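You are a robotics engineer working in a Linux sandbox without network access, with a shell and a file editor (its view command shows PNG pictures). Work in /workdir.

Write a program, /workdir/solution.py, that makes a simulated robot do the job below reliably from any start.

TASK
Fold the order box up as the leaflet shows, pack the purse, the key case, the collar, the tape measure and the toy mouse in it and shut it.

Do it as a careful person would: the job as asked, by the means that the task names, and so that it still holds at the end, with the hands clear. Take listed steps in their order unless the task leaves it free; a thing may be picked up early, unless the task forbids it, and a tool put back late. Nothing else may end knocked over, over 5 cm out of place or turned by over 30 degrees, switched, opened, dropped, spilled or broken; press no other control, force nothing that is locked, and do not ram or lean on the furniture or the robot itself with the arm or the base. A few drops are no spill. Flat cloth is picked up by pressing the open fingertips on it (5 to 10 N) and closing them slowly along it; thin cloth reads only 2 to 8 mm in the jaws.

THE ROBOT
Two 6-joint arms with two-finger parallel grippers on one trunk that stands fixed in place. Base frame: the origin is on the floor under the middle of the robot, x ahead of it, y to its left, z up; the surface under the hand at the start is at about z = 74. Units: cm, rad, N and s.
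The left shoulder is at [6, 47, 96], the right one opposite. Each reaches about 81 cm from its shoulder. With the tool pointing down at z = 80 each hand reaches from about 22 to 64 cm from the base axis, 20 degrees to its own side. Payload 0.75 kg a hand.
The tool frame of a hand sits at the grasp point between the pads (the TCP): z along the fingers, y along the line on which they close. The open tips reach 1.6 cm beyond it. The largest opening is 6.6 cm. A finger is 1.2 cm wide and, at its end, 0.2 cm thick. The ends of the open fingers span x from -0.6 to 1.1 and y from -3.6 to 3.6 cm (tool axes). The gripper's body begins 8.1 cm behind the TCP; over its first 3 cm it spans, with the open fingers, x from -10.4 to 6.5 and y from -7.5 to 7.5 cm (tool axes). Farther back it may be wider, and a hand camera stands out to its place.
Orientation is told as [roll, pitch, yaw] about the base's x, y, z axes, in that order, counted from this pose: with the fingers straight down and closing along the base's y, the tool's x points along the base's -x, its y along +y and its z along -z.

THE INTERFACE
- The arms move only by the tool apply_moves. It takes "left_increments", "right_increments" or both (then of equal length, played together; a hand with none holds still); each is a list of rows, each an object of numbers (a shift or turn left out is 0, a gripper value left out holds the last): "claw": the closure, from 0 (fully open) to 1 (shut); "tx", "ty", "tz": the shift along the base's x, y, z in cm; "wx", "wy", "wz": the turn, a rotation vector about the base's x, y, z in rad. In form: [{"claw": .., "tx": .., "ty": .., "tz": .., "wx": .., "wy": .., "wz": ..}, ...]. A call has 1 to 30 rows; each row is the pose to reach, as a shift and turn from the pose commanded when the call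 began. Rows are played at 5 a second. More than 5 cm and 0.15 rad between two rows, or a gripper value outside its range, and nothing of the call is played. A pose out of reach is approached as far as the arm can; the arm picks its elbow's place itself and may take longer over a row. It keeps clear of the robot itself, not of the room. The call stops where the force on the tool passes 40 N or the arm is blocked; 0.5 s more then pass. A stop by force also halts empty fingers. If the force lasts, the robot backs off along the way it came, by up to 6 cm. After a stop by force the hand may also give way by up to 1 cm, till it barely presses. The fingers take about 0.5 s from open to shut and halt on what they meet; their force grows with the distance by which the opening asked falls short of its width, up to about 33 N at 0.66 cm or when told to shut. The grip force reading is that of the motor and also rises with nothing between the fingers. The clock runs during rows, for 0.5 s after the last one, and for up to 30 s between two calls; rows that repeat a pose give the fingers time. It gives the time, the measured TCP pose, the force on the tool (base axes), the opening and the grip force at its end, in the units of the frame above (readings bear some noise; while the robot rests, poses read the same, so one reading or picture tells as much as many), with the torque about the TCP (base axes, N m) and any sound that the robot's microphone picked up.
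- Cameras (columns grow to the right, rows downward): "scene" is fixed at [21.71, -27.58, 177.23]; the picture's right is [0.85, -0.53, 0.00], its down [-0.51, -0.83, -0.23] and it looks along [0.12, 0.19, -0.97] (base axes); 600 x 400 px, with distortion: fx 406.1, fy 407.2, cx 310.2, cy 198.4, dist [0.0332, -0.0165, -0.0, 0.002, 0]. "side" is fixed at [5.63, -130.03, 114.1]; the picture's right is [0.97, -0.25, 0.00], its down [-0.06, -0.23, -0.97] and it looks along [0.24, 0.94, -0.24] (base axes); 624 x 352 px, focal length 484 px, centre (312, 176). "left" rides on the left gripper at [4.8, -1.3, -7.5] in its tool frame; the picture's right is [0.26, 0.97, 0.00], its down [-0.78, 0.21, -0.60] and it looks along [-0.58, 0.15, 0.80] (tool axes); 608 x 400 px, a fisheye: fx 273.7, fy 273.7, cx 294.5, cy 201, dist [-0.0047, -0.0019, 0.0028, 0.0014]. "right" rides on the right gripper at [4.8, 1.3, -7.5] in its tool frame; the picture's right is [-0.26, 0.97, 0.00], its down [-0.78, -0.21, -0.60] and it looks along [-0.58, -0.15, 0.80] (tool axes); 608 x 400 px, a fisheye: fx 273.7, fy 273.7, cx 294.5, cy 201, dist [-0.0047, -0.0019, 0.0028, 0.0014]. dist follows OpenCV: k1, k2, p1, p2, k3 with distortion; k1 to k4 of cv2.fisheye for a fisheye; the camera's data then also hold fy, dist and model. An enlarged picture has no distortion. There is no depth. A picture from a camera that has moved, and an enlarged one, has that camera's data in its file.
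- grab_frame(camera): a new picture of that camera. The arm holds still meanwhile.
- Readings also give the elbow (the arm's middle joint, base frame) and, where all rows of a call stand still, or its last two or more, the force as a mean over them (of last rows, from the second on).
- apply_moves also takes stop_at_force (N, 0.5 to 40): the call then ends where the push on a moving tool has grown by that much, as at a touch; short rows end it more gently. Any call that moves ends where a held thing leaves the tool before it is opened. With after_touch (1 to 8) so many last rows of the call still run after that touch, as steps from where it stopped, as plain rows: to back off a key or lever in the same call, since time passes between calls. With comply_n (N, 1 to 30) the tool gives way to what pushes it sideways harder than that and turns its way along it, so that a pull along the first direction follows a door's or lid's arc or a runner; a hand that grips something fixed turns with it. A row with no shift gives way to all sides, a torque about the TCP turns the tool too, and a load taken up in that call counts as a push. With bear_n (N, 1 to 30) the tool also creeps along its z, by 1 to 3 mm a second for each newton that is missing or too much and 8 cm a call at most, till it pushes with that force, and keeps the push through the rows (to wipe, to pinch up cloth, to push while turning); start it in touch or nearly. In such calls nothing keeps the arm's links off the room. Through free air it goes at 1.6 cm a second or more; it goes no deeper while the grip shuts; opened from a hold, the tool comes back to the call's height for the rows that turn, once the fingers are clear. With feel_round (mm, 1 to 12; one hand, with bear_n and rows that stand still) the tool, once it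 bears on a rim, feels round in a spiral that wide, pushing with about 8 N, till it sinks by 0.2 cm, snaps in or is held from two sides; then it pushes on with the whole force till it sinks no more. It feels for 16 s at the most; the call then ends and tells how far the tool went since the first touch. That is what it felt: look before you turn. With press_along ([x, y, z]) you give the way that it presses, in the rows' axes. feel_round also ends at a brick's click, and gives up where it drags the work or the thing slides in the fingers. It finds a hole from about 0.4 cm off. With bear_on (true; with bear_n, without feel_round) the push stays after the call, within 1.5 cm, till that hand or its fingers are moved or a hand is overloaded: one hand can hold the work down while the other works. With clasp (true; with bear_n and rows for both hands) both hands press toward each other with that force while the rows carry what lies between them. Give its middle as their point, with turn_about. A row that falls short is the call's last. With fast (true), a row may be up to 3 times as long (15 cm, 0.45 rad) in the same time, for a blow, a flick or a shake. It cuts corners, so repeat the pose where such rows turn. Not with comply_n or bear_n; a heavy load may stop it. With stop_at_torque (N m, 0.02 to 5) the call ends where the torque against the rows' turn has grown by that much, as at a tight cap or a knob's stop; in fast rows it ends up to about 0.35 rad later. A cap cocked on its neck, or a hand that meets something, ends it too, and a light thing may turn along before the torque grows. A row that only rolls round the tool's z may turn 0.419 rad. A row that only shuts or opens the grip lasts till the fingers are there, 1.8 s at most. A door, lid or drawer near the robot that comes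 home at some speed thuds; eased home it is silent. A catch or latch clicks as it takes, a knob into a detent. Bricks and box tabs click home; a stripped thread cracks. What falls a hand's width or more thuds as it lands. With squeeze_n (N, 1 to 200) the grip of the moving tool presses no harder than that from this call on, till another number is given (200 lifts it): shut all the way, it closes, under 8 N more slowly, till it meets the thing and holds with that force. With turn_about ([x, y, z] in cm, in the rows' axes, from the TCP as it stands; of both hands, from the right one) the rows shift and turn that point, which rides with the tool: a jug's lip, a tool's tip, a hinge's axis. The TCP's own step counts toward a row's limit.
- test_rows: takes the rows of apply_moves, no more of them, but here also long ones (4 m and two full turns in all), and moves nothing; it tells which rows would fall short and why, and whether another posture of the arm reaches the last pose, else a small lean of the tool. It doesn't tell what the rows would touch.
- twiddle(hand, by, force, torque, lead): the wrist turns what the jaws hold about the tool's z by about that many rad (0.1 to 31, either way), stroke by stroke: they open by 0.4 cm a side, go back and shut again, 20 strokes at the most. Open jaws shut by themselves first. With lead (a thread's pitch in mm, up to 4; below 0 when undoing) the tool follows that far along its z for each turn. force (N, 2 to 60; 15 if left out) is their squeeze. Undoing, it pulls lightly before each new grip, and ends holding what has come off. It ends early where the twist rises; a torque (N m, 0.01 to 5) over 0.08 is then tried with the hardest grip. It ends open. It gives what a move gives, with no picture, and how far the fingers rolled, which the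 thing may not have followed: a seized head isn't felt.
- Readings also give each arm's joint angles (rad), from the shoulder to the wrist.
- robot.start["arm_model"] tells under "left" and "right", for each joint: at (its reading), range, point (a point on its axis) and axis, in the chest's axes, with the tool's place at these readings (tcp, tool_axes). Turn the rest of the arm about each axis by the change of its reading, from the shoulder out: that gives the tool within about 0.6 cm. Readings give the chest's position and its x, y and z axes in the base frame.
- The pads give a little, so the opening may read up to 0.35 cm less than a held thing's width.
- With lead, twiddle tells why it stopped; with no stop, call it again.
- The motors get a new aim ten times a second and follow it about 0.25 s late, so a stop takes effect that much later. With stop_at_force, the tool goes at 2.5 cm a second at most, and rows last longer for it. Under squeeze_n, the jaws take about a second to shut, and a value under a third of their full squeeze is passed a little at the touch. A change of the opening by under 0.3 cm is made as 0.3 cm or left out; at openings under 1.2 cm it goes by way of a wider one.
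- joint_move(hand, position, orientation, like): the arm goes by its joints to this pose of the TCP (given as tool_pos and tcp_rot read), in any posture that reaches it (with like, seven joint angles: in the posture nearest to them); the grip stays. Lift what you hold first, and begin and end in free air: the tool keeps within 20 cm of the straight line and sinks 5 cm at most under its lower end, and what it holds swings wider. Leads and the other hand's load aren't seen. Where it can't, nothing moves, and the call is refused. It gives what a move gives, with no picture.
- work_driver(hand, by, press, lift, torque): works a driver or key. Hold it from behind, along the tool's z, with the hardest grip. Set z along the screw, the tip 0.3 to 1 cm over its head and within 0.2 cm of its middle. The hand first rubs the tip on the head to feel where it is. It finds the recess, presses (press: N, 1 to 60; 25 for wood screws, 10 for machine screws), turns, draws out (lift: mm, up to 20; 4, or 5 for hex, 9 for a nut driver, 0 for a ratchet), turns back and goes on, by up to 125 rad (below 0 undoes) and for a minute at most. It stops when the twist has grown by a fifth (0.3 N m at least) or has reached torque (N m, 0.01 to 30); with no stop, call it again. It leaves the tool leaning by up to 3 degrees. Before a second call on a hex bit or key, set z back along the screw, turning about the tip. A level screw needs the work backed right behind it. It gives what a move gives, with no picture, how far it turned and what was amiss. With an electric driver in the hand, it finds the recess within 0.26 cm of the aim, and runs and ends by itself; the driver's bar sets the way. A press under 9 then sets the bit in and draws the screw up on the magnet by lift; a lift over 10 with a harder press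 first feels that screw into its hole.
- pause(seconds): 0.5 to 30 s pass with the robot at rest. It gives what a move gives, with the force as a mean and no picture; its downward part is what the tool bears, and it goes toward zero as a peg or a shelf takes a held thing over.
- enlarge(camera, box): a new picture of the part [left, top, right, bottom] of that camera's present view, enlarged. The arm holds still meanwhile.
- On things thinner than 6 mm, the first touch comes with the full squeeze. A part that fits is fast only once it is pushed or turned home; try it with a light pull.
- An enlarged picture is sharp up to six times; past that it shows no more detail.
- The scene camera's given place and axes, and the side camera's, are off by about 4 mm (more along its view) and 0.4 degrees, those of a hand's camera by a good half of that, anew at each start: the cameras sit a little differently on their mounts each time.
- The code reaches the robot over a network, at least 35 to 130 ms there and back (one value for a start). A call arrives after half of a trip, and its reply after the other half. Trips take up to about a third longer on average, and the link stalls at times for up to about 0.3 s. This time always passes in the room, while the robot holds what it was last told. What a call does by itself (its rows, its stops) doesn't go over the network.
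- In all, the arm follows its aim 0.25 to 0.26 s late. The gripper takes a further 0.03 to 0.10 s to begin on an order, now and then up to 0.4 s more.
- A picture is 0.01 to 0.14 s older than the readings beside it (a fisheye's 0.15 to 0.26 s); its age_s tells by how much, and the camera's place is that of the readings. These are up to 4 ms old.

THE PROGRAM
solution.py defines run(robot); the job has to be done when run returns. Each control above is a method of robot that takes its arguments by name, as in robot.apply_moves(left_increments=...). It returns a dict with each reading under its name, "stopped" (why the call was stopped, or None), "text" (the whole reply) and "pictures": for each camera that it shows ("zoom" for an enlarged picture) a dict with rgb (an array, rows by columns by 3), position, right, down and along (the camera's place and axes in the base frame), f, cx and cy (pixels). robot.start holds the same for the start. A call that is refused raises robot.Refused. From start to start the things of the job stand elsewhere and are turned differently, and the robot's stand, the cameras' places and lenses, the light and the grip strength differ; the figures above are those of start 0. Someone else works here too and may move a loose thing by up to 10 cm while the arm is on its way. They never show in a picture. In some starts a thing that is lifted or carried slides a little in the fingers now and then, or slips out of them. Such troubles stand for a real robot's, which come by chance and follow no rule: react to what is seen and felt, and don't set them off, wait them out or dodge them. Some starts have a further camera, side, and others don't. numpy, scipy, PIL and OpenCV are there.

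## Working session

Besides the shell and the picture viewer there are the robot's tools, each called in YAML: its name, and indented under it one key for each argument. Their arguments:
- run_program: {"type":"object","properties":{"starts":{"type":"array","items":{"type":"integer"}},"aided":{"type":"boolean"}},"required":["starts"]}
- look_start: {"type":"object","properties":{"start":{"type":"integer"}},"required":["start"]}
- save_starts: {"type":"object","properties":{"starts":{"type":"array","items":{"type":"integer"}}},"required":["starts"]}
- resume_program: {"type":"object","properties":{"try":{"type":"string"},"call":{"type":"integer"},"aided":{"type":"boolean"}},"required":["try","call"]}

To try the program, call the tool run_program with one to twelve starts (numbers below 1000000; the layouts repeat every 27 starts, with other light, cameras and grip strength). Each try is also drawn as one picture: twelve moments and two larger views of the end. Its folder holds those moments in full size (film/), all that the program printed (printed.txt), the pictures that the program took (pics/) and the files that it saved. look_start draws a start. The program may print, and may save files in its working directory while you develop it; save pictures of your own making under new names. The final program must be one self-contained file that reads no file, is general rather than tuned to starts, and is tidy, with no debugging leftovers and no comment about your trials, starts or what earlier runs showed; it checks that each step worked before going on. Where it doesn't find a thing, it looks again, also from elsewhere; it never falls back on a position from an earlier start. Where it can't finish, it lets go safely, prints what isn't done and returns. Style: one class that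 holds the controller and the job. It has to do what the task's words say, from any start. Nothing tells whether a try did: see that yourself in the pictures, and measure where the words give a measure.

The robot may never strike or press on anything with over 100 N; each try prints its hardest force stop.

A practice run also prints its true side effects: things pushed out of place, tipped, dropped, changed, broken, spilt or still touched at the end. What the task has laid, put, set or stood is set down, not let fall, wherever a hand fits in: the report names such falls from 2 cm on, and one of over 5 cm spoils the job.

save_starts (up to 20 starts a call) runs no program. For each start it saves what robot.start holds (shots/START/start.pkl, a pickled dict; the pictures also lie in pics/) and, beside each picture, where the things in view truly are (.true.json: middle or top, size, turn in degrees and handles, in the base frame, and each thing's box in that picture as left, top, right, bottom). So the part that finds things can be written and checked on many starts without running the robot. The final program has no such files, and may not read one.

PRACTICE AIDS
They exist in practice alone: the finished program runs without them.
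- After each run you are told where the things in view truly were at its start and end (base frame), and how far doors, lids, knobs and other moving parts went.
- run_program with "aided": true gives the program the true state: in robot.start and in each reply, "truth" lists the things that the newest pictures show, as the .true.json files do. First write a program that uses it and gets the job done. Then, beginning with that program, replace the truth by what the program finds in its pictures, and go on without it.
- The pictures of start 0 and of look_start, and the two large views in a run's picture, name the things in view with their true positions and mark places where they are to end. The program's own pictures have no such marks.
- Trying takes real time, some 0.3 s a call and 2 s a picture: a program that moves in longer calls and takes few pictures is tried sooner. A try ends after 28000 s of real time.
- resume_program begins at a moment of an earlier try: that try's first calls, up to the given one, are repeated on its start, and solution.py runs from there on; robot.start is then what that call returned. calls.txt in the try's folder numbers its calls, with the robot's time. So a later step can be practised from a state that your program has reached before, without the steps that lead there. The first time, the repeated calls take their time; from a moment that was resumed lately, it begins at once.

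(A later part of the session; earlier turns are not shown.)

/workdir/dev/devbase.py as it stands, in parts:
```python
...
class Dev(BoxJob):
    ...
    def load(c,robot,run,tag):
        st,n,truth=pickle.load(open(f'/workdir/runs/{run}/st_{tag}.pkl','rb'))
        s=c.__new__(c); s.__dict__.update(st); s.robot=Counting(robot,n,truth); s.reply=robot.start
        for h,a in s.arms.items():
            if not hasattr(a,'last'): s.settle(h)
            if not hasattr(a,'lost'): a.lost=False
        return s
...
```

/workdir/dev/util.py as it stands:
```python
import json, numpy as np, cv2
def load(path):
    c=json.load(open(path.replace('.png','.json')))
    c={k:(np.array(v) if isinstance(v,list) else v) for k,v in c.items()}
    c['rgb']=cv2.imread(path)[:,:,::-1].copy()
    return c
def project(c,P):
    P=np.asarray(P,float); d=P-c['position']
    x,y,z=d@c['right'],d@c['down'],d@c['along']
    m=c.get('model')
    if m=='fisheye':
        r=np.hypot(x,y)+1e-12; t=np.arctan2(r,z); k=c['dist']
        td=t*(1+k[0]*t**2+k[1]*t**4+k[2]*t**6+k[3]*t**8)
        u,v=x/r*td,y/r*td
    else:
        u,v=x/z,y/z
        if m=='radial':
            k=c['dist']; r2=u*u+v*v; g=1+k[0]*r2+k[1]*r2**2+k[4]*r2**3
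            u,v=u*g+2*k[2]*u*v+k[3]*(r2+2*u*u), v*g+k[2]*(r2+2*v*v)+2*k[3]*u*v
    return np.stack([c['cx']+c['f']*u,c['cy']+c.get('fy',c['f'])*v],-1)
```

```bash
cd /workdir && cat src/30_fold.py
```

```text
    # ---------------------------------------------------------------- folding

    def stance(self, side, toward, tilt=0., lean=0., skew=0., bulge=1):
        """Tool axes for a pair of fingers, and which of them stands on the given side (box axes).

        tilt lowers that finger, lean lays the hand over toward the second direction, skew turns it
        about the upright; the hand's bulge points that way too (1) or the other way (-1).
        """
        tilt, lean, skew = np.radians([tilt, lean, skew])
        side, toward = self.along(*side), self.along(*toward)
        out, over = side * np.cos(skew) + toward * np.sin(skew), toward * np.cos(skew) - side * np.sin(skew)
        back = (UP * np.cos(tilt) + out * np.sin(tilt)) * np.cos(lean) + over * np.sin(lean)
        tool = axes(-back, out * np.cos(tilt) - UP * np.sin(tilt))
        return (tool, 1) if tool[:, 0] @ toward * bulge < 0 else (tool * [-1, -1, 1], -1)

    def leaning(self, hand, point, lean):
        """Tool axes of a hand that leans toward its shoulder, its bulge on the upper side."""
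        home = unit((self.arms[hand].point[1] - point) * [1, 1, 0])
        tool = axes(-UP * np.cos(np.radians(lean)) - home * np.sin(np.radians(lean)), np.cross(UP, home))
        return tool if tool[:, 0] @ home > 0 else tool * [-1, -1, 1]

    def shift_blank(self, place, front=11):
        """Slides the flat blank to a place, a fingertip of each hand pressing on it."""
        spots = {'left': (0, front), 'right': (0, -18)}
        tools = {hand: self.leaning(hand, self.at(*spots[hand]), 25 if hand == 'left' else 10) for hand in HANDS}
        self.play({hand: self.flight(hand, self.at(*spots[hand], 7), tools[hand], 0) for hand in HANDS})
        self.play({hand: self.line(hand, [self.at(*spots[hand], 1.2)], step=2.5) for hand in HANDS})
        self.play({hand: self.line(hand, [(self.at(*spots[hand], .3), None, None, -9 * UP)], step=.4) for hand in HANDS})
        travel = {hand: self.at(*spots[hand], 0, place) - self.at(*spots[hand]) for hand in HANDS}
        count = int(max(map(np.linalg.norm, travel.values())) / .8) + 1
        between = [self.box + (place - self.box) * share for share in np.arange(1, count + 1) / count]
        self.play({hand: [self.line(hand, [(self.at(*spots[hand], .3, box), None, None, 4 * unit(travel[hand]) - 9 * UP)],
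                                    step=99)[-1] for box in between] for hand in HANDS})
        self.box = np.array(place, float)
        short = {hand: (self.aim(hand) - self.tip(hand)) * [1, 1, 0] for hand in HANDS}
        print('  short',short)
        self.play({hand: self.line(hand, [self.aim(hand) + short[hand]], step=.5) for hand in HANDS}, rest=1)
        self.play({hand: self.line(hand, [(self.at(*spots[hand], height), None, None, FREE) for height in (.8, 8)])
                   for hand in HANDS})

    def touch_down(self, hand, point, newtons, finger=0):
        """Sets a fingertip on a surface near this point and presses so hard; gives the point of touch."""
        self.move(hand, point + .9 * UP, finger=finger, step=3)
        self.move(hand, point + .1 * UP, (point, None, None, -newtons * UP), finger=finger, step=.45)
        return np.r_[point[:2], self.tip(hand, finger)[2]]

    def insist(self, hand, point, direction, finger=0, most=22):
        """Pushes harder along a direction till the fingertip has come as far as this point."""
        push = max(self.arms[hand].push @ direction, 0)
        for _ in range(5):
            short = (point - self.tip(hand, finger)) @ direction
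            if short < .12 or push >= most:
                break
            push = min(push + 2 + 7 * short, most)
            self.move(hand, (point, None, None, push * direction), finger=finger, rest=1)

    def hold(self, hand, u, v, lean=30., bulge=-1, opening=OPEN, newtons=16):
        """Presses the base panel on the table, leaning toward the hand's own side."""
        tool, _ = self.stance((1, 0), (0, 1 if hand == 'left' else -1), lean=lean, bulge=bulge)
        spot = self.at(u, v, CARD + .1 + .6 * np.sin(np.radians(lean)))
        self.fly(hand, spot + 9 * UP, tool, opening)
        self.touch_down(hand, spot, newtons)

    def crack(self, hand, edge, side, width, toward, bulge=1, roll=30, span=.72):
        """Starts a flat panel's crease; True if the panel was held to the end.

        One fingertip pins the card behind the crease, the other bites on the cut edge, and the hand rolls
        over the first.  A short first stroke leaves the edge a little off the table for a better bite.
        """
        def tool(tilt):
            return self.stance(side, toward, tilt, 0, 0, bulge)[0]

        def roll_to(*tilts, rest=0):
            self.move(hand, *((pivot, tool(tilt), None, press) for tilt in tilts), finger=-outer, step=9, rest=rest)

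        def twist():
            return np.cross(out, UP) @ self.reply[hand + '_torque']

        arm, out, outer = self.arms[hand], self.along(*side), self.stance(side, toward, 0, 0, 0, bulge)[1]
        spot, press, level, held = self.at(*edge, .1) + .4 * out, -18 * UP - 2 * out, 3.4, False
        self.fly(hand, spot + 7 * UP, tool(level), min(OPEN, width + span), outer)
        try:
            self.touch_down(hand, spot, 7, outer)
            self.move(hand, (spot - .7 * out, None, None, -7 * UP - 4 * out), finger=outer, step=.3)
            spot = np.r_[self.tip(hand, outer)[:2], spot[2]]
            level = 2.4
            self.move(hand, (spot, None, None, press), (spot, tool(level)), finger=outer)
            first = twist(); log=[first]
            while level > -.5 and twist() > max(first - .4, -.35):      # till the inner fingertip takes the load
                level -= .3
                self.move(hand, (spot, tool(level)), finger=outer); log.append(twist())
            print('  level',round(level,1),np.round(log,1))
            self.grip(hand, width - .1, 8)
            pivot = np.r_[self.tip(hand, -outer)[:2], self.table + .25]
            roll_to(level - .8, level - 1.6)
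            self.peek(hand,'first',edge,outer)
            self.move(hand, (pivot, None, min(OPEN, arm.opening + .45)), finger=-outer, rest=3)
            roll_to(level - .7, level + .2)
            self.peek(hand,'back',edge,outer)
            self.grip(hand, width - .3, 14)
            self.peek(hand,'bite',edge,outer)
            roll_to(*(level - np.array([1, 2.5, 4, 6])), *np.arange(-7, -roll - 1, -3), rest=8)
            held = self.reply[hand + '_grip_force'] > 2.5
            self.peek(hand,'rolled',edge,outer)
        except Trouble:
            pass
        pivot = self.tip(hand, -outer)
        self.move(hand, (pivot, None, min(OPEN, arm.opening + .5), FREE), (pivot + .8 * UP, None, OPEN),
                  pivot + 8 * UP + 2 * out, finger=-outer)
        self.grip(hand, OPEN, 200)
        return held

    def fold_over(self, hand, hinge, side, toward, width, slide=0., angle=150, dwell=8., lean=0., tilt=3., bulge=1):
        """Hooks a started panel by its edge and lays it over, so that it stays standing."""
        def ray(degrees):
            return out * np.cos(np.radians(degrees)) + UP * np.sin(np.radians(degrees))

        tool, finger = self.stance(side, toward, tilt, lean, 0, bulge)
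        hinge, out, over = self.at(*hinge, .1 + .6 * np.sin(np.radians(lean))), self.along(*side), self.along(*toward)
        self.fly(hand, hinge + (width + 1.1) * out + 8 * UP, tool, OPEN, finger)
        self.move(hand, hinge + (width + 1.1) * out + 1.5 * UP, finger=finger, step=3)
        reach = width - 1.2
        self.move(hand, hinge + (width + 1.1) * out + .1 * UP, hinge + (width + .1) * out + .1 * UP,
                  hinge + (width - .7) * out + .5 * UP,
                  *(hinge + width * ray(degrees) - .8 * out - 1.2 * UP for degrees in (30, 45, 60)),
                  (hinge + reach * ray(80) + slide * over, None, 2.5),
                  *(hinge + reach * ray(degrees) + slide * over for degrees in np.linspace(100, angle, 3)),
                  finger=finger, step=.9)
        self.insist(hand, hinge + reach * ray(angle) + slide * over, ray(angle + 90), finger)
        d=self.tip(hand,finger)-hinge; print('  tip angle',round(np.degrees(np.arctan2(d[2],d@out))),'r',round(np.hypot(d[2],d@out),1),'push',np.linalg.norm(self.arms[hand].push).round())
        self.see('  over', hinge, half=9)
        self.wait(dwell)
        self.move(hand, *((hinge + radius * ray(degrees) + slide * over, None, None, FREE)
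                          for radius, degrees in ((reach, angle - 25), (reach, .62 * angle), (width + 1.5, .6 * angle),
                                                  (width + 3, .6 * angle))), finger=finger, step=1.2)
        self.see('  free', hinge, half=9)

    def fold_ear(self, hand, su, sv, lean, dwell=3.):
        """Sweeps an ear round with the outer fingertip, low down, then squeezes it toward its wall."""
        def spot(beyond, inside):
            return self.at((9.1 - inside) * su, (8.25 + beyond) * sv, 1.7)

        tilted, outer = self.stance((su, 0), (0, sv), 4, lean)
        tool = self.stance((su, 0), (0, sv), 0, lean)[0]
        self.fly(hand, spot(2.8, -4.3) + 7 * UP, tilted, OPEN, outer)
        self.move(hand, spot(2.8, -4.3), finger=outer)
        self.move(hand, *(spot(4.5 * np.cos(angle), 4.5 * np.sin(angle)) for angle in np.radians(range(-25, 101, 25))),
                  (spot(-.6, 2.5), tool, 2.), spot(1.1, 2.5), finger=outer, step=.9)
        self.move(hand, (spot(1.1, -1.8), None, 6.3), (spot(-1.5, -1.5), None, 5.8), (spot(-2.5, -.3), None, 3.8),
                  (spot(-3.4, 0), None, 2.2), finger=outer, step=.9)
        self.see('  squeezed', spot(0, 0), half=9)
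        self.wait(dwell)
        self.move(hand, (spot(-2.5, -.2), None, 3.8), (spot(-1.5, -.4), None, 4.8), (spot(1.5, -1), None, 5.4),
                  spot(2.5, -1), spot(4, -1) + 7 * UP, finger=outer, step=1.2)
        self.see('  free', spot(0, 0), half=9)

    def raise_front(self, hand='left'):
        """Hooks the inner wall's edge and lifts the front wall against the ears, which sets its crease."""
        def arc(radius, degrees):
            return self.at(0, 8.45 + radius * np.cos(np.radians(degrees)), radius * np.sin(np.radians(degrees)))

        tool, outer = self.stance((0, 1), (-1, 0), 30, 0, 0, -1)
        self.fly(hand, self.at(0, 20.6, 7), tool, OPEN, outer)
        self.move(hand, self.at(0, 20.6, 1.5), finger=outer, step=3)
        self.move(hand, self.at(0, 20.6, .4), self.at(0, 18.2, .5), arc(9.7, 15),
                  *(arc(9.6, degrees) for degrees in (30, 45, 60, 75, 90, 102)), finger=outer, step=.9)
        self.see('  up', self.at(0, 8, 4), half=11)
        self.wait(2)
        self.move(hand, arc(9.6, 75), arc(10.5, 55), arc(14, 48), finger=outer, step=2)
        self.see('  free', self.at(0, 10, 4), half=11)

    def roll_front(self, hand='left', lean=14.):
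        """Rolls the inner wall over the ears with one finger while the other backs the wall; pinches the tabs home."""
        def stop(v, z, tilt, opening, newtons=0.):
            return self.at(0, v, z), self.stance((0, 1), (-1, 0), tilt, lean, 0, -1)[0], opening, -newtons * UP

        inner = -self.stance((0, 1), (-1, 0), 0, 0, 0, -1)[1]
        self.fly(hand, *stop(17.5, 8, 12, 5.4)[:3], inner)
        self.move(hand, self.at(0, 14, 8), self.at(0, 10.5, 9.2), stop(6.4, 9.7, 12, 5.6), stop(4.9, 8.7, 12, 5.6),
                  stop(4, 7.2, 11, 5.6), finger=inner, step=.9)
        self.move(hand, stop(3.8, 5.6, 10, 5.2), stop(4.2, 4.2, 6, 4.5), stop(5, 2.6, 3, 3.7, 4), stop(6, 1.5, 0, 2.6, 4),
                  stop(6.2, .5, 0, 2.4, 8), finger=inner, step=.5, rest=1)
        self.see('  low', self.at(0, 8, 4), half=11); self.show(hand,'  ',inner)
        # The tabs have to ride over the base, so the finger pushes at the very foot and lifts a little.
        self.move(hand, stop(6.2, .5, 0, 2.4), stop(7, .65, 0, 1.55), stop(7.9, .7, 0, .6), finger=inner, step=.3, rest=2)
        self.grip(hand, 0, 200)
        self.see('  pinched', self.at(0, 8, 4), half=11); self.show(hand,'  ',inner)
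        self.grip(hand, 3, 200)
        self.move(hand, self.at(0, 8.2, 8))
        self.see('  free', self.at(0, 8, 4), half=11)
        top = self.at(0, 8.2, 5.5)
        self.fly(hand, top + 2.5 * UP, self.stance((1, 0), (0, 1), lean=5)[0], 0)
        self.touch_down(hand, top, 20)
        self.see('  seated', self.at(0, 8, 4), half=11)
        self.move(hand, (top + 4 * UP, None, None, FREE))
        self.see('  free', self.at(0, 8, 4), half=11)

    def swung(self, degrees, length=1., height=0.):
        """A length along a panel that has swung up from the back by so many degrees, and a height over it."""
        c, s = np.cos(np.radians(degrees)), np.sin(np.radians(degrees))
        return self.along(0, height * s - length * c, length * s + height * c)

    def lift_lid(self, hand='right'):
        """Lifts the lid by its near wing, which swivels between the pads; the pull bends the back wall's crease."""
        def stop(degrees, length=14.8, height=3., opening=None, pull=0.):
            normal = self.along(-1, 0) + self.swung(degrees, 0, .22)
            fingers = self.swung(.2 * degrees, 0, -1)
            tool = axes(fingers - unit(normal) * (fingers @ unit(normal)), normal)
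            return hinge + self.swung(degrees, length, height), tool, opening, self.swung(degrees, pull, .6 * pull)

        hinge = self.at(-8.15, -8.45)
        self.fly(hand, *stop(0, height=9, opening=5)[:3])
        self.move(hand, stop(0))
        self.grip(hand, 0, 12, 2)
        self.move(hand, *(stop(degrees, pull=3.5) for degrees in range(8, 65, 8)))
        self.see('  lifted', self.at(0, -18, 6), half=18, both=1); self.show(hand)
        self.wait(3)
        self.move(hand, *(stop(degrees) for degrees in (54, 44, 34, 26)), rest=1)
        self.see('  lowered', self.at(0, -18, 6), half=18, both=1); self.show(hand)
        self.move(hand, stop(26, opening=4), stop(32, 15, 10, 4), step=2.5)
        self.grip(hand, 3, 200)
        self.see('  free', self.at(0, -18, 6), half=18, both=1)

    def push_lid(self, wall, lid, length, lean, push=0.):
        """A stop for the closed fingers on the lid's outside, at these angles of the back wall and the lid."""
        point = self.at(0, -8.45) + self.swung(wall, 5.55) + self.swung(wall + lid, length, -.45)
        return point, self.stance((1, 0), (0, -1), lean=lean)[0], 0, self.swung(wall + lid, 0, push)

    def raise_lid(self, hand='right'):
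        """Goes under the lid and pushes the back wall upright."""
        self.fly(hand, self.at(0, -33, 14), self.stance((1, 0), (0, -1), lean=45)[0], 0)
        self.move(hand, self.at(0, -32, 3), self.at(0, -26.3, 3), step=2.5)
        self.see('  under', self.at(0, -18, 6), half=18, both=1)
        self.move(hand, *(self.push_lid(wall, lid, 13 + wall / 100, 45) for wall, lid in
                          ((20, 0), (35, 2), (50, 4), (65, 6), (80, 8), (92, 12))), step=2)
        self.see('  up', self.at(0, -10, 10), half=18, both=1)
        self.wait(8)
        self.move(hand, self.push_lid(75, 5, 14, 45), self.push_lid(50, 0, 16, 45), self.at(0, -31, 18), step=2.5)
        self.see('  free', self.at(0, -10, 10), half=18, both=1)

    def shut(self):
        """The right hand swings the lid over and backs the box; the left one tucks the flap in and presses the lid home."""
        def flap(lid, bend, off=.15):
            corner = self.at(0, -8.45, 5.55) + self.swung(90 + lid, 16.1)
            return corner + self.swung(90 + lid + bend, 2.3, -off)

        def tool(tilt):
            return self.stance((0, 1), (-1, 0), tilt, 5, 0, -1)[0]

        P = self.at(0, 0, 6)
        top, front = self.at(0, 8.2, 5.6), self.stance((0, 1), (-1, 0), 0, 0, 0, -1)[1]
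        self.fly('left', top + 4 * UP, self.stance((1, 0), (0, 1), lean=40)[0], 0)
        self.touch_down('left', top + self.along(0, -.1, .3), 12)
        self.fly('right', self.at(0, -32, 16), *self.push_lid(0, 0, 0, 45)[1:3])
        self.move('right', self.at(0, -30, 5), step=3)
        self.move('right', *(self.push_lid(wall, lid, 13 + wall / 100, 45) for wall, lid in
                             ((25, 0), (35, 2), (50, 4), (65, 6), (80, 8), (92, 12), (91, 30), (91, 47))), step=1.6)
        self.see('  over', P, half=14)
        self.move('left', (top + self.along(0, .3, .9), None, None, FREE), self.at(0, 13, 12), step=2.5)
        self.fly('left', self.at(0, 11, 21), tool(35), 0)
        self.see('  left off', P, half=14); self.save('p')
        self.move('left', flap(45, 62, 2), flap(45, 62), flap(56, 68), step=1)
        self.see('  taken', P, half=14)
        self.move('right', self.at(0, -3, 18), self.at(0, -10, 12), self.at(0, -10.3, 4.3), step=2.5)
        self.move('right', self.at(0, -8.95, 4.3), step=.5)
        self.move('left', (flap(57, 70), tool(15), 5), finger=front, step=.8)
        self.see('  straddled', P, half=14); self.save('q')
        for lid, bend in ((60, 85), (64, 102), (69, 112), (75, 112), (80.5, 106)):
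            self.move('left', flap(lid, bend), finger=front, step=.5, rest=1)
            self.see(f'  tuck {lid} {bend}', P, half=11); self.show('left','',front)
        self.move('left', (self.at(0, 2.4, 6.5), tool(0), 6), (self.at(0, 2.5, 5.7), tool(-8)),
                  (self.at(0, 2.5, 5.6), None, None, -10 * UP), finger=-front, step=.5, rest=5)
        self.see('  pressed', P, half=11, both=1); self.show('left','',-front)
        self.play({'left': self.line('left', [(self.at(0, 2.5, 6.5), None, None, FREE), self.at(0, 5, 14)], -front, step=1),
                   'right': self.line('right', [self.at(0, -11, 5), self.at(0, -13, 14)], step=1)})
        self.see('  free', P, half=11, both=1)
```

```bash
cd /workdir && cat dev/devbase.py dev/mk.sh dev/x1.py dev/x2.py dev/x3.py dev/dry.py dev/col.py dev/mont.py
```

```text
import pickle
np.set_printoptions(precision=2, suppress=True, linewidth=170)
class Counting:
    """robot proxy that counts calls and keeps the truth"""
    def __init__(s, robot, n=0, truth=None):
        s._r=robot; s.n=n; s.truth=truth or {}; s.start=robot.start; s.Refused=robot.Refused; s._note(robot.start)
    def _note(s,r):
        for t in r.get('truth',[]): s.truth[t['name']]=dict(t,n=s.n)
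    def __getattr__(s,k):
        f=getattr(s._r,k)
        def call(**kw):
            r=f(**kw); s.n+=1; s._note(r)
            if k=='apply_moves':
                odd=[l for l in r['text'].split('\n') if l and not l.startswith(('left_','right_','chest','time','stops so far','left joints','right joints'))]
                if odd: print('NOTE',s.n,odd)
            return r
        return call
class Dev(BoxJob):
    carrying=False
    def save(s,tag):
        st={k:v for k,v in vars(s).items() if k not in('robot','reply')}
        pickle.dump((st,s.robot.n,s.robot.truth),open(f'st_{tag}.pkl','wb')); print('SAVED',tag,'call',s.robot.n,'t',s.reply['time'])
    @classmethod
    def load(c,robot,run,tag):
        st,n,truth=pickle.load(open(f'/workdir/runs/{run}/st_{tag}.pkl','rb'))
        s=c.__new__(c); s.__dict__.update(st); s.robot=Counting(robot,n,truth); s.reply=robot.start
        for h,a in s.arms.items():
            if not hasattr(a,'last'): s.settle(h)
            if not hasattr(a,'lost'): a.lost=False
        return s
    def folds(s):
        return ' '.join(''.join(w[0] for w in k[10:].split()).upper()+str(round(v['now']))+('?' if v.get('n',0)<s.robot.n-1 else '') for k,v in sorted(s.robot.truth.items(),key=lambda kv:kv[0].split()[-1]) if 'now' in v and abs(v['now'])>1.5 and (not getattr(s,'only',0) or any(w in k for w in s.only)))
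    def see(s,tag='',P=None,cam='side',half=16,both=0):
        if both:
            s.overhead(s.at(0,-8,5),22)
        c=s.__dict__.get('side') if cam=='side' else None
        P=s.at(0,0,2) if P is None else P
        if c is None: s.overhead(P,half)
        else:
            size=np.array(c.image.shape[1::-1],float); h=size*min(.5,c.fx*half/np.linalg.norm(P-c.position)/size[1])
            m=np.clip(project(c,P),h,size-h); s.robot.enlarge(camera='side',box=np.r_[m-h,m+h].round().astype(int).tolist())
        t=s.robot.truth.get('order box',{})
        print(tag,t.get('centre'),round(t.get('yaw',0)%360-180),t.get('tilt'),s.folds(),s.wall())
    def wall(s):
        T=s.robot.truth; l=T.get('order box lid')
        if not l or l.get('n',0)<s.robot.n-1: return ''
        d=(np.array(l['centre'])-T['order box']['centre'])@turn(np.radians(T['order box']['yaw']-180)*UP); B=np.radians(l['now'])
        return 'A%.0f'%np.degrees(np.arctan2(d[2],-d[1]-8.45)-np.arctan2(8.05*np.sin(B),5.55+8.05*np.cos(B)))
    def true_pose(s):
        if getattr(s,'dry',0): return
        s.overhead(s.at(0,-10),28); T=s.robot.truth; c=np.array(T['order box']['centre'][:2]); d=c-T['order box lid']['centre'][:2] if abs(T['order box back wall']['now'])<3 else None
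        yaw=np.radians(T['order box']['yaw']%360-180) if d is None else np.arctan2(-d[0],d[1]); b=s.box; s.box=np.r_[c,yaw]; print('true pose',s.box*[1,1,57.3],'off',(s.box-b)*[1,1,57.3],s.folds())
    def peek(s,h,tag,edge,outer):
        if getattr(s,'dry',0) or not getattr(s,'verbose',0): return
        s.overhead(s.at(*edge),9); o,i=s.local(s.tip(h,outer)),s.local(s.tip(h,-outer)); k=int(abs(edge[1])>15 and abs(edge[0])<9)
        n={(1,0):['left side'],(-1,0):['right side'],(1,1):['left lid wing'],(-1,1):['right lid wing']}[(np.sign(edge[0]),int(edge[1]<-15))] if not k else ['wall top','inner wall'] if edge[1]>0 else ['lid flap']
        print(f'  {tag:6s}',[s.robot.truth['order box '+m]['now'] for m in n],f'O {o[k]:.2f} {o[2]:.2f} I {i[k]:.2f} {i[2]:.2f} w {s.reply[h+"_grip_width"]:.2f} g {s.reply[h+"_grip_force"]:.1f} F {np.linalg.norm(s.reply[h+"_ft_force"]):.0f}')
    def show(s,h,tag='',finger=0):
        print(tag,h[0],'tip',s.local(s.tip(h,finger)),'err',s.local(s.tip(h,finger))-s.local(s.aim(h,finger)),'F',np.array(s.reply[h+'_ft_force']),'w',s.reply[h+'_grip_width'],s.reply.get(h+'_grip_force'))
def fresh(robot):
    j=Dev(Counting(robot))
    if 'side' in robot.start['pictures']: j.side=j.camera(robot.start['pictures']['side'])
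    return j
#!/bin/bash
cd /workdir; cat src/[0-8]*.py dev/devbase.py dev/$1.py > solution.py; python3 -m py_compile solution.py
def run(robot):
    import time
    j=fresh(robot)
    for h in HANDS: j.synchronise(h)
    j.park(*HANDS); j.find_blank(); print('blank',j.box,np.degrees(j.box[2]))
    for h,sg in (('left',1),('right',-1)):
        views=[]
        for (u,v,z,lean,yaw) in [(-8,13,15,0,-70),(4,12,14,20,-130),(3,10,14,30,-80),(-10,7,14,20,10),(-6,20,12,0,-110),(-10,10,14,0,-20)]:
            views.append((h,j.at(u,v*sg-(6 if sg<0 else 0),z),turn([-sg*np.radians(lean),0,0])@turn(np.radians(yaw*sg)*UP)@HOME))
        t=time.time(); j.survey(views); j.park(h)
    print('box',j.box,np.degrees(j.box[2]),'table',j.table,'scene',j.scene_error[:3],np.degrees(j.scene_error[3:]),len(j.views),'misfit',np.sqrt((j.misfit**2).mean(1)))
    for h,a in j.arms.items(): print(h,np.degrees(a.error[:18]).reshape(3,6),a.error[18:21])
    j.save('a')
def run(robot):
    j=Dev.load(robot,'054_start4','c'); at=j.at; dry=getattr(j,'dry',0); j.verbose=0
    def refit(runs=OUTLINE):
        if not dry: b=j.box.copy(); print('refit',j.locate(j.overhead(at(0,-7),30),runs),(j.box-b)*[1,1,57])
    FLAT=OUTLINE[6:]
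    print('near'); j.fold_over('right',(-9.1,-2),(-1,0),(0,-1),5.43,slide=4,lean=6,tilt=8,angle=149,dwell=18); refit(FLAT)
    print('far'); j.fold_over('right',(9.1,-3),(1,0),(0,-1),5.43,slide=2,lean=16,angle=149,dwell=29); refit(FLAT)
    j.save('w')
    for su in (1,-1):
        print('ear',su); j.fold_ear('right',su,-1,18); refit(FLAT)
    j.save('e')
    j.move('left',(at(0,5,.6),None,None,FREE),at(0,8,12),step=3)
    j.hold('right',0,-3.6,35,1,opening=0,newtons=18); j.see('held'); j.save('r')
    for su in (-1,1):
        print('ear',su); j.fold_ear('left',su,1,30 if su>0 else 20)
    j.save('f')
    j.raise_front(); j.save('u')
    j.roll_front(); j.save('g')
def run(robot):
    j=Dev.load(robot,'069_start4','o'); at=j.at; dry=getattr(j,'dry',0); j.verbose=0; P=at(0,0,6); j.only=('lid','back wall')
    j.shut()
    j.park(*HANDS); j.wait(20); j.see('end',P,half=13,both=1)
#!/usr/bin/env python3
# dry run of solution.py: kinematics only. usage: dry.py RUN TAG  (state), checks reach, row limits and clearances
import sys,pickle,runpy,numpy as np
sys.dont_write_bytecode=True
G=runpy.run_path('/workdir/solution.py'); G=G['run'].__globals__
Dev,turn,rotvec,HOME,JOINTS,Rotation=(G[k] for k in ('Dev','turn','rotvec','HOME','JOINTS','Rotation'))
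def grid(x,y,z):
    g=np.stack(np.meshgrid(*[np.linspace(a,b,max(2,int((b-a)/1.5)+1)) for a,b in (x,y,z)],indexing='ij'),-1)
    m=np.zeros(g.shape[:3],bool); m[[0,-1]]=1; m[:,[0,-1]]=1; m[:,:,[0,-1]]=1; return g[m]
BODY=np.r_[grid((-2.5,2.5),(-7.5,7.5),(-11,-8.1)),grid((-10.4,-5),(-3,3),(-15,-9.5)),grid((2.5,6.5),(-3,3),(-11,-8.1)),grid((-3,3),(-3,3),(-22,-11))]
def cloud(j,h,q,w):
    p=j.forward(j.arms[h],q); f=[]
    for z in np.arange(1.6,-8.2,-1.):
        d=min(1.6-z,6.5)*.36
        f+=[[x,s*y,z] for s in(1,-1) for x in(-.35-d,.25,.85+d) for y in(w/2,w/2+.2+d)]
    e,wr=p.points[2],p.points[4]; fa=np.array([wr+(e-wr)*t+d for t in np.linspace(0,1,10) for d in np.r_[np.eye(3),-np.eye(3)]*3])
    return p.tcp+np.array(f)@p.tool.T,np.r_[p.tcp+BODY@p.tool.T,fa]
from scipy.spatial import cKDTree
class Dry:
    Refused=RuntimeError
    def __init__(s): s.start={'time':0,'pictures':{}}; s.t=0; s.j=None; s.log=[]
    def bind(s,j):
        s.j=j; s.cmd={h:a.origin for h,a in j.arms.items()}; s.q={h:a.command.copy() for h,a in j.arms.items()}; s.w={h:a.opening for h,a in j.arms.items()}
        s.way={h:a.way.copy() for h,a in j.arms.items()}; s.rd={h:a.read.copy() for h,a in j.arms.items()}; j.reply=s.reply()
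    def reply(s):
        r={'time':s.t,'stopped':None,'text':''}
        for h,a in s.j.arms.items():
            q=np.zeros(7); q[JOINTS]=s.rd[h]; p=s.j.forward(a,s.rd[h])
            r.update({h+'_joint angles':q,h+'_tool_pos':p.tcp,h+'_tcp_rot':Rotation.from_matrix(p.tool@HOME).as_euler('xyz'),h+'_ft_force':np.zeros(3),h+'_torque':np.zeros(3),h+'_grip_width':s.w[h],h+'_grip_force':5.})
        return r
    def apply_moves(s,**kw):
        j=s.j; rows={h:kw[h+'_increments'] for h in j.arms if h+'_increments' in kw}; n=len(next(iter(rows.values()))); last=dict(s.cmd); worst=[99,99,99,99]
        for i in range(n):
            for h in rows:
                r=rows[h][i]; a=j.arms[h]; g=lambda *k:np.array([r.get(x,0) for x in k]); p=s.cmd[h][0]+g('tx','ty','tz'); R=turn(g('wx','wy','wz'))@s.cmd[h][1]
                if np.linalg.norm(p-last[h][0])>5 or np.linalg.norm(rotvec(R@last[h][1].T))>.15: print('  !! ROW TOO LONG',h,i,np.linalg.norm(p-last[h][0]),np.linalg.norm(rotvec(R@last[h][1].T)))
                last[h]=p,R; q=j.inverse(a,p,R,s.q[h])
                if q is None: print('  !! command out of reach',h,p); continue
                s.q[h]=q; wt=j.forward(a,q).weight; s.rd[h]=np.clip(s.rd[h],q+j.lag(np.ones(6),wt),q+j.lag(-np.ones(6),wt))
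                if 'claw' in r: s.w[h]=6.6*(1-r['claw'])
                worst[3]=min(worst[3],q[2])
            C={h:cloud(j,h,s.rd[h]+j.deviation(a.error,0,j.forward(a,s.rd[h]).weight),s.w[h]) for h,a in j.arms.items()}
            worst[0]=min(worst[0],cKDTree(np.vstack(C['left'])).query(np.vstack(C['right']))[0].min())
            for h in rows:
                B=C[h][1]; worst[1]=min(worst[1],B[:,2].min()-74); A=np.vstack(C[h]); worst[2]=min(worst[2],np.maximum(A[:,0]-17.5,A[:,2]-82).min())
        s.cmd=last; s.t+=n*.2+.6
        if worst[0]<3 or worst[1]<2 or worst[2]<1.5 or worst[3]<.5: print(f'  !! t={s.t:.0f} hands {worst[0]:.1f} table {worst[1]:.1f} platform {worst[2]:.1f} elbow {worst[3]:.2f}',list(rows))
        return s.reply()
    def pause(s,seconds): s.t+=seconds; return s.reply()
    def joint_move(s,hand,position,orientation):
        s.cmd[hand]=np.array(position),Rotation.from_euler('xyz',orientation).as_matrix()@HOME; s.rd[hand]=s.q[hand]=s.j.inverse(s.j.arms[hand],*s.cmd[hand],s.q[hand]); return s.reply()
load=Dev.load.__func__
def dload(c,robot,run,tag):
    j=load(c,robot,run,tag); robot.bind(j); return j
Dev.load=classmethod(dload); Dev.dry=True
Dev.see=lambda s,tag='',*a,**k:print('see',tag,f't={s.reply["time"]:.0f}')
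Dev.show=lambda *a,**k:None; Dev.save=lambda s,t:None; Dev.refit=lambda s,*a,**k:True
r=Dry(); G['run'](r); print('dry end t=',r.t)
import json,glob,numpy as np,cv2,sys,pickle,runpy
sys.dont_write_bytecode=True
src=''.join(open(f).read() for f in sorted(glob.glob('src/[0-8]*.py'))); G={}; exec(src,G); globals().update(G)
class Fake:
    def __init__(s,n): s.start=pickle.load(open(f'shots/{n}/start.pkl','rb'))
    def grab_frame(s,camera): return s.start
def job(n):
    j=BoxJob(Fake(n)); j.park=lambda *a:None
    j.T={t['name']:t for t in json.load(open(f'shots/{n}/pics/000_scene.true.json'))['things']}
    return j
NAMES=('purse','key case','collar','tape measure','toy mouse')
if __name__=='__main__':
    rows=[];S={}
    for n in range(27):
        j=job(n); cam=j.scene
        try: j.find_blank()
        except Trouble: print(n,'no blank'); continue
        u,v=np.meshgrid(np.arange(-12,12),np.arange(-28,12)); c=sample(cam.image,project(cam,j.at(u,v))).reshape(-1,3)
        c=c[c[:,1]>.8*np.percentile(c[:,1],90)]; white=np.median(c,0); row=[]
        for name in NAMES+('thumb nut','end stop'):
            if name not in j.T: row.append(np.zeros((64,64,3))); continue
            p=np.array(j.T[name]['centre']); g=np.arange(-4,4,1/8); x,y=np.meshgrid(g,g,indexing='ij')
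            im=sample(cam.image,project(cam,np.stack([p[0]+x,p[1]+y,0*x+75.5],-1)))/white; row.append(im*200)
            r=np.hypot(x,y); m=(r<1.0) if name!='collar' else (r>1.1)&(r<1.7)
            for k,mm in ((name,m),('round '+name,r>3.6)):
                q=np.median(im[mm],0); S.setdefault(k,[]).append([np.log(q[0]/q[1]),np.log(q[2]/q[1]),q.max()])
        rows.append(np.hstack(row)); print(n,white.round(),end='; ')
    while len(rows)%3: rows.append(rows[0]*0)
    k=len(rows)//3; cv2.imwrite('dev/v.png',np.hstack([np.vstack(rows[i*k:i*k+k]) for i in range(3)])[:,:,::-1].clip(0,255))
    print()
    for k,v in S.items(): print(f'{k:20s}',*[np.percentile(np.array(v)[:,i],[5,25,50,75,95]).round(2) for i in range(3)])
#!/usr/bin/env python3
# mont.py run [cols] [scale] [selection...]  -> dev/v.png
import sys,glob,cv2,numpy as np,os
run=sorted(glob.glob(f'/workdir/runs/*{sys.argv[1]}_*'))[-1] if not os.path.isdir(sys.argv[1]) else sys.argv[1]
cols=int(sys.argv[2]); sc=float(sys.argv[3])
fs=[f for f in sorted(glob.glob(run+'/pics/*.png'),key=lambda f:int(os.path.basename(f).split('_')[0])) if not os.path.basename(f).startswith('000')]
sel=sys.argv[4:]
if sel:
    out=[]
    for s in sel:
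        if ':' in s:
            a=[int(x) if x else None for x in s.split(':')]; out+=fs[slice(*a)]
        elif s.lstrip('-').isdigit(): out.append(fs[int(s)])
        else: out+=sorted(glob.glob(run+'/'+s))
    fs=out
W,H=int(610*sc),int(400*sc); ims=[]
for f in fs:
    im=cv2.imread(f); k=min(W/im.shape[1],H/im.shape[0]); im=cv2.resize(im,None,fx=k,fy=k,interpolation=cv2.INTER_AREA)
    t=np.zeros((H,W,3),np.uint8); t[:im.shape[0],:im.shape[1]]=im[:H,:W]
    cv2.putText(t,os.path.basename(f)[:-4],(3,14),0,0.45,(0,0,255),1); ims.append(t)
while len(ims)%cols: ims.append(np.zeros((H,W,3),np.uint8))
cv2.imwrite('/workdir/dev/v.png',np.vstack([np.hstack(ims[i:i+cols]) for i in range(0,len(ims),cols)]))
print(run,len(fs))
```

View /workdir/start0/pics/000_scene.png

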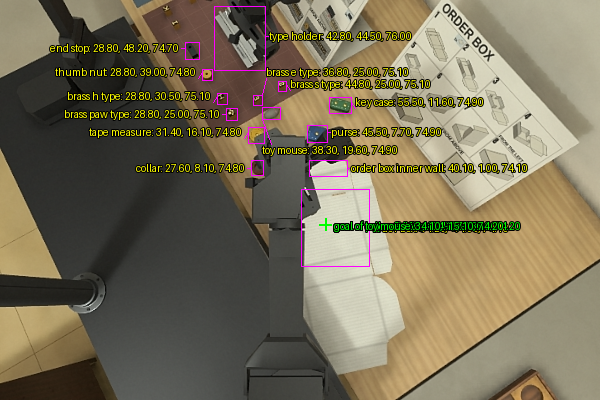

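```bash
cd /workdir && cat dev/lay.py; cat shots/4/pics/000_scene.true.json | head -c 5000; ls runs | tail -30; ls runs/070_start4 runs/070_start4/pics
```

```text
import json,glob,numpy as np,cv2,sys
sys.path.insert(0,'dev')
from util import *
tiles=[]
for s in range(27):
    T={}
    for f in glob.glob(f'shots/{s}/pics/*.true.json'):
        j=json.load(open(f))
        for t in (j if isinstance(j,list) else j.get('things',[])): T[t['name']]=t
    c=load(f'shots/{s}/pics/000_scene.png')
    k=2.6; ys=np.arange(55,-70,-1/k); xs=np.arange(85,10,-1/k)
    P=np.stack(np.broadcast_arrays(xs[:,None],ys[None,:],74.),-1); uv=project(c,P).astype('f4')
    im=cv2.remap(c['rgb'][:,:,::-1],uv[...,0],uv[...,1],cv2.INTER_LINEAR)
    px=lambda p:(int((55-p[1])*k),int((85-p[0])*k))
    for n,col in (('purse',(255,0,0)),('key case',(0,255,0)),('collar',(0,0,255)),('tape measure',(0,255,255)),('toy mouse',(255,0,255))):
        if n in T: cv2.circle(im,px(T[n]['centre']),8,col,1)
    cv2.drawMarker(im,px((38,0)),(0,0,255),cv2.MARKER_CROSS,10)
    cv2.putText(im,str(s),(3,14),0,0.5,(0,0,255),2); tiles.append(im)
tiles+= [tiles[0]*0]*3
cv2.imwrite('dev/v.png',np.vstack([np.hstack(tiles[i:i+5]) for i in range(0,30,5)]))
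{"time_s": 0.0, "things": [{"name": "order box", "centre": [42.6, -7.2, 74.1], "size": [18.2, 16.9, 0.2], "yaw": 177.0, "tilt": 0, "foot_top_z": [74.0, 74.2], "box": [295, 138, 387, 224]}, {"name": "purse", "centre": [69.6, 16.9, 74.9], "size": [5.0, 4.2, 1.9], "yaw": -94.0, "tilt": 0, "foot_top_z": [74.0, 75.9], "box": [195, 175, 217, 198]}, {"name": "order box inside", "top": [42.6, -7.3, 74.2], "size": [15.6, 13.6], "yaw": 177.0}, {"name": "key case", "centre": [57.1, 29.5, 74.9], "size": [5.6, 3.0, 1.8], "yaw": 137.0, "tilt": 0, "foot_top_z": [74.0, 75.8], "box": [203, 240, 216, 263]}, {"name": "collar", "centre": [30.9, 17.4, 74.8], "size": [4.2, 4.0, 1.7], "yaw": 144.0, "tilt": 0, "foot_top_z": [74.0, 75.7], "box": [311, 269, 328, 288]}, {"name": "tape measure", "centre": [48.4, 18.5, 74.8], "size": [4.6, 4.1, 1.7], "yaw": -140.0, "tilt": 0, "foot_top_z": [74.0, 75.7], "box": [254, 231, 272, 245]}, {"name": "toy mouse", "centre": [58.8, 14.4, 74.9], "size": [4.7, 2.7, 1.9], "yaw": -17.0, "tilt": 0, "foot_top_z": [74.0, 75.9], "box": [237, 196, 250, 214]}, {"name": "brass paw type", "centre": [33.8, 30.0, 75.1], "size": [2.0, 1.8, 2.3], "yaw": -90.0, "tilt": 0, "foot_top_z": [74.0, 76.3]}, {"name": "brass e type", "centre": [41.8, 30.0, 75.1], "size": [1.3, 1.8, 2.3], "yaw": -90.0, "tilt": 0, "foot_top_z": [74.0, 76.3]}, {"name": "brass h type", "centre": [33.8, 35.5, 75.1], "size": [1.7, 1.8, 2.3], "yaw": -90.0, "tilt": 0, "foot_top_z": [74.0, 76.3], "box": [260, 323, 268, 333]}, {"name": "brass s type", "centre": [49.8, 30.0, 75.1], "size": [1.4, 1.8, 2.3], "yaw": -90.0, "tilt": 0, "foot_top_z": [74.0, 76.3], "box": [225, 265, 235, 275]}, {"name": "order box right side", "centre": [30.8, -6.6, 74.1], "moves": "turns", "axis": [0.05, 1.0, 0.0], "pivot": [33.5, -6.7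, 74.1], "now": 0.0, "shut_open": [90.0, 0.0], "box": [348, 179, 403, 236]}, {"name": "thumb nut", "centre": [33.8, 44.0, 74.8], "size": [2.7, 2.7, 1.6], "yaw": -90.0, "tilt": 0, "foot_top_z": [74.0, 75.6], "box": [236, 351, 248, 363]}, {"name": "order box right front ear", "centre": [31.4, 4.5, 74.1], "handles": [[32.0, 6.8, 74.1]], "moves": "turns", "axis": [1.0, -0.05, 0.0], "pivot": [31.2, 1.6, 74.1], "now": -0.0, "shut_open": [90.0, 0.0], "box": [334, 224, 363, 250]}, {"name": "order box front wall", "centre": [43.2, 4.0, 74.1], "moves": "turns", "axis": [1.0, -0.05, 0.0], "pivot": [43.1, 1.2, 74.1], "now": -0.0, "shut_open": [90.0, 0.0], "box": [281, 181, 347, 240]}, {"name": "order box wall top", "centre": [43.3, 6.9, 74.1], "moves": "turns", "axis": [1.0, -0.05, 0.0], "pivot": [43.3, 6.6, 74.1], "now": -0.0, "shut_open": [90.0, 0.0], "box": [281, 196, 333, 240]}]}041_start4
042_start4
043_start4
044_start4
045_start4
046_start4
047_start4
048_start4
049_start4
050_start4
051_start4
052_start4
053_start4
054_start4
055_start4
056_start4
057_start4
058_start4
059_start4
060_start4
061_start4
062_start4
063_start4
064_start4
065_start4
066_start4
067_start4
068_start4
069_start4
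070_start4
runs/070_start4:
calls.txt
film
film.png
pics
printed.txt
solution.py
st_p.pkl
st_q.pkl

runs/070_start4/pics:
399_zoom.json
399_zoom.png
406_zoom.json
406_zoom.png
409_zoom.json
409_zoom.png
411_zoom.json
411_zoom.png
415_zoom.json
415_zoom.png
417_zoom.json
417_zoom.png
420_zoom.json
420_zoom.png
422_zoom.json
422_zoom.png
424_zoom.json
424_zoom.png
426_zoom.json
426_zoom.png
428_zoom.json
428_zoom.png
429_zoom.json
429_zoom.png
431_zoom.json
431_zoom.png
432_zoom.json
432_zoom.png
436_zoom.json
436_zoom.png
437_zoom.json
437_zoom.png
```

```bash
cd /workdir && python3 dev/lay.py && python3 - <<'E'
import json,glob
for s in range(27):
    T={}
    for f in glob.glob(f'shots/{s}/pics/*.true.json'):
        for t in json.load(open(f))['things']: T[t['name']]=t
    g=lambda n:('(%.0f,%.0f,%.0f)'%(*T[n]['centre'][:2],T[n]['yaw'])) if n in T else '-'
    print(s,'box',g('order box'),*[n[:3]+g(n) for n in('purse','key case','collar','tape measure','toy mouse','brass paw type')])
E
```

```text
0 box (34,-15,160) pur(46,8,-47) key(56,12,132) col(28,8,-20) tap(31,16,159) toy(38,20,-2) bra(29,25,-90)
1 box (42,-14,172) pur(40,24,84) key(37,15,-86) col(45,12,109) tap(70,20,81) toy(56,14,86) bra(34,30,-90)
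2 box (31,-14,178) pur(33,10,117) key(53,7,-153) col(34,2,-94) tap(57,-8,-54) toy(24,9,-5) bra(29,15,-90)
3 box (45,-16,158) pur(25,-1,-91) key(36,5,-8) col(41,20,-110) tap(42,12,33) toy(52,22,-121) bra(29,30,-90)
4 box (43,-7,177) pur(70,17,-94) key(57,30,137) col(31,17,144) tap(48,18,-140) toy(59,14,-17) bra(34,30,-90)
5 box (41,-21,-159) pur(60,11,95) key(42,9,-105) col(50,8,105) tap(31,8,-33) toy(54,1,112) bra(34,25,-90)
6 box (42,-2,154) pur(38,24,-11) key(46,27,-85) col(23,27,101) tap(54,28,172) toy(54,21,-70) bra(29,35,-90)
7 box (34,-17,163) pur(34,13,-177) key(61,8,-131) col(27,1,4) tap(26,10,127) toy(51,9,6) bra(29,20,-90)
8 box (36,-27,-149) pur(25,12,122) key(36,1,31) col(26,2,-122) tap(51,12,25) toy(38,12,65) bra(29,20,-90)
9 box (33,-17,160) pur(42,8,-178) key(43,18,5) col(25,20,-68) tap(57,13,-50) toy(57,1,-140) bra-
10 box (40,-11,166) pur(47,8,-111) key(23,7,50) col(26,15,-56) tap(38,15,-147) toy(49,20,-99) bra(29,20,-90)
11 box (42,-13,174) pur(30,19,159) key(60,8,128) col(40,13,-150) tap(29,8,-112) toy(52,15,7) bra(29,25,-90)
12 box (48,-12,-179) pur(40,25,-82) key(35,14,-164) col(28,19,-5) tap(56,26,-87) toy(49,19,83) bra(34,30,-90)
13 box (38,-12,157) pur(38,15,-87) key(50,14,-176) col(24,8,-119) tap(25,15,-122) toy(64,8,-90) bra(29,25,-90)
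14 box (48,-17,-174) pur(39,18,159) key(46,14,74) col(32,21,-3) tap(60,24,-19) toy(61,13,70) bra(39,30,-90)
15 box (39,-14,160) pur(28,26,-152) key(49,28,-174) col(57,14,168) tap(47,20,141) toy(34,12,-44) bra(29,35,-90)
16 box (35,6,176) pur(32,28,-114) key(53,26,-47) col(24,28,-140) tap(46,24,107) toy(66,20,-165) bra-
17 box (37,-12,179) pur(53,22,-103) key(41,24,-102) col(30,17,-131) tap(48,13,-75) toy(58,12,166) bra(34,30,-90)
18 box (38,-15,-154) pur(31,18,163) key(41,12,55) col(22,25,128) tap(50,14,176) toy(64,17,-2) bra(29,25,-90)
19 box (40,-16,-176) pur(62,9,176) key(37,10,-8) col(24,5,-133) tap(52,10,99) toy(60,-6,-5) bra(34,20,-90)
20 box (45,0,-173) pur(52,27,91) key(37,24,36) col(26,13,126) tap(24,-6,127) toy(65,21,100) bra-
21 box (43,-12,166) pur(49,18,61) key(39,12,180) col(32,19,93) tap(57,23,12) toy(62,15,-55) bra(34,30,-90)
22 box (38,-3,-177) pur(36,19,79) key(57,24,167) col(28,17,121) tap(61,9,-179) toy(43,18,-14) bra(34,25,-90)
23 box (45,-2,-180) pur(49,27,50) key(33,24,-98) col(25,25,130) tap(40,26,151) toy(58,17,175) bra(29,35,-90)
24 box (36,-14,177) pur(33,19,84) key(51,19,154) col(35,11,-84) tap(42,13,0) toy(52,12,-175) bra-
25 box (50,-17,-178) pur(44,19,-19) key(64,17,19) col(34,2,-112) tap(51,10,132) toy(62,9,161) bra(39,25,-90)
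26 box (35,-14,177) pur(28,17,21) key(68,16,72) col(28,9,-21) tap(39,16,-152) toy(61,23,-97) bra-
```

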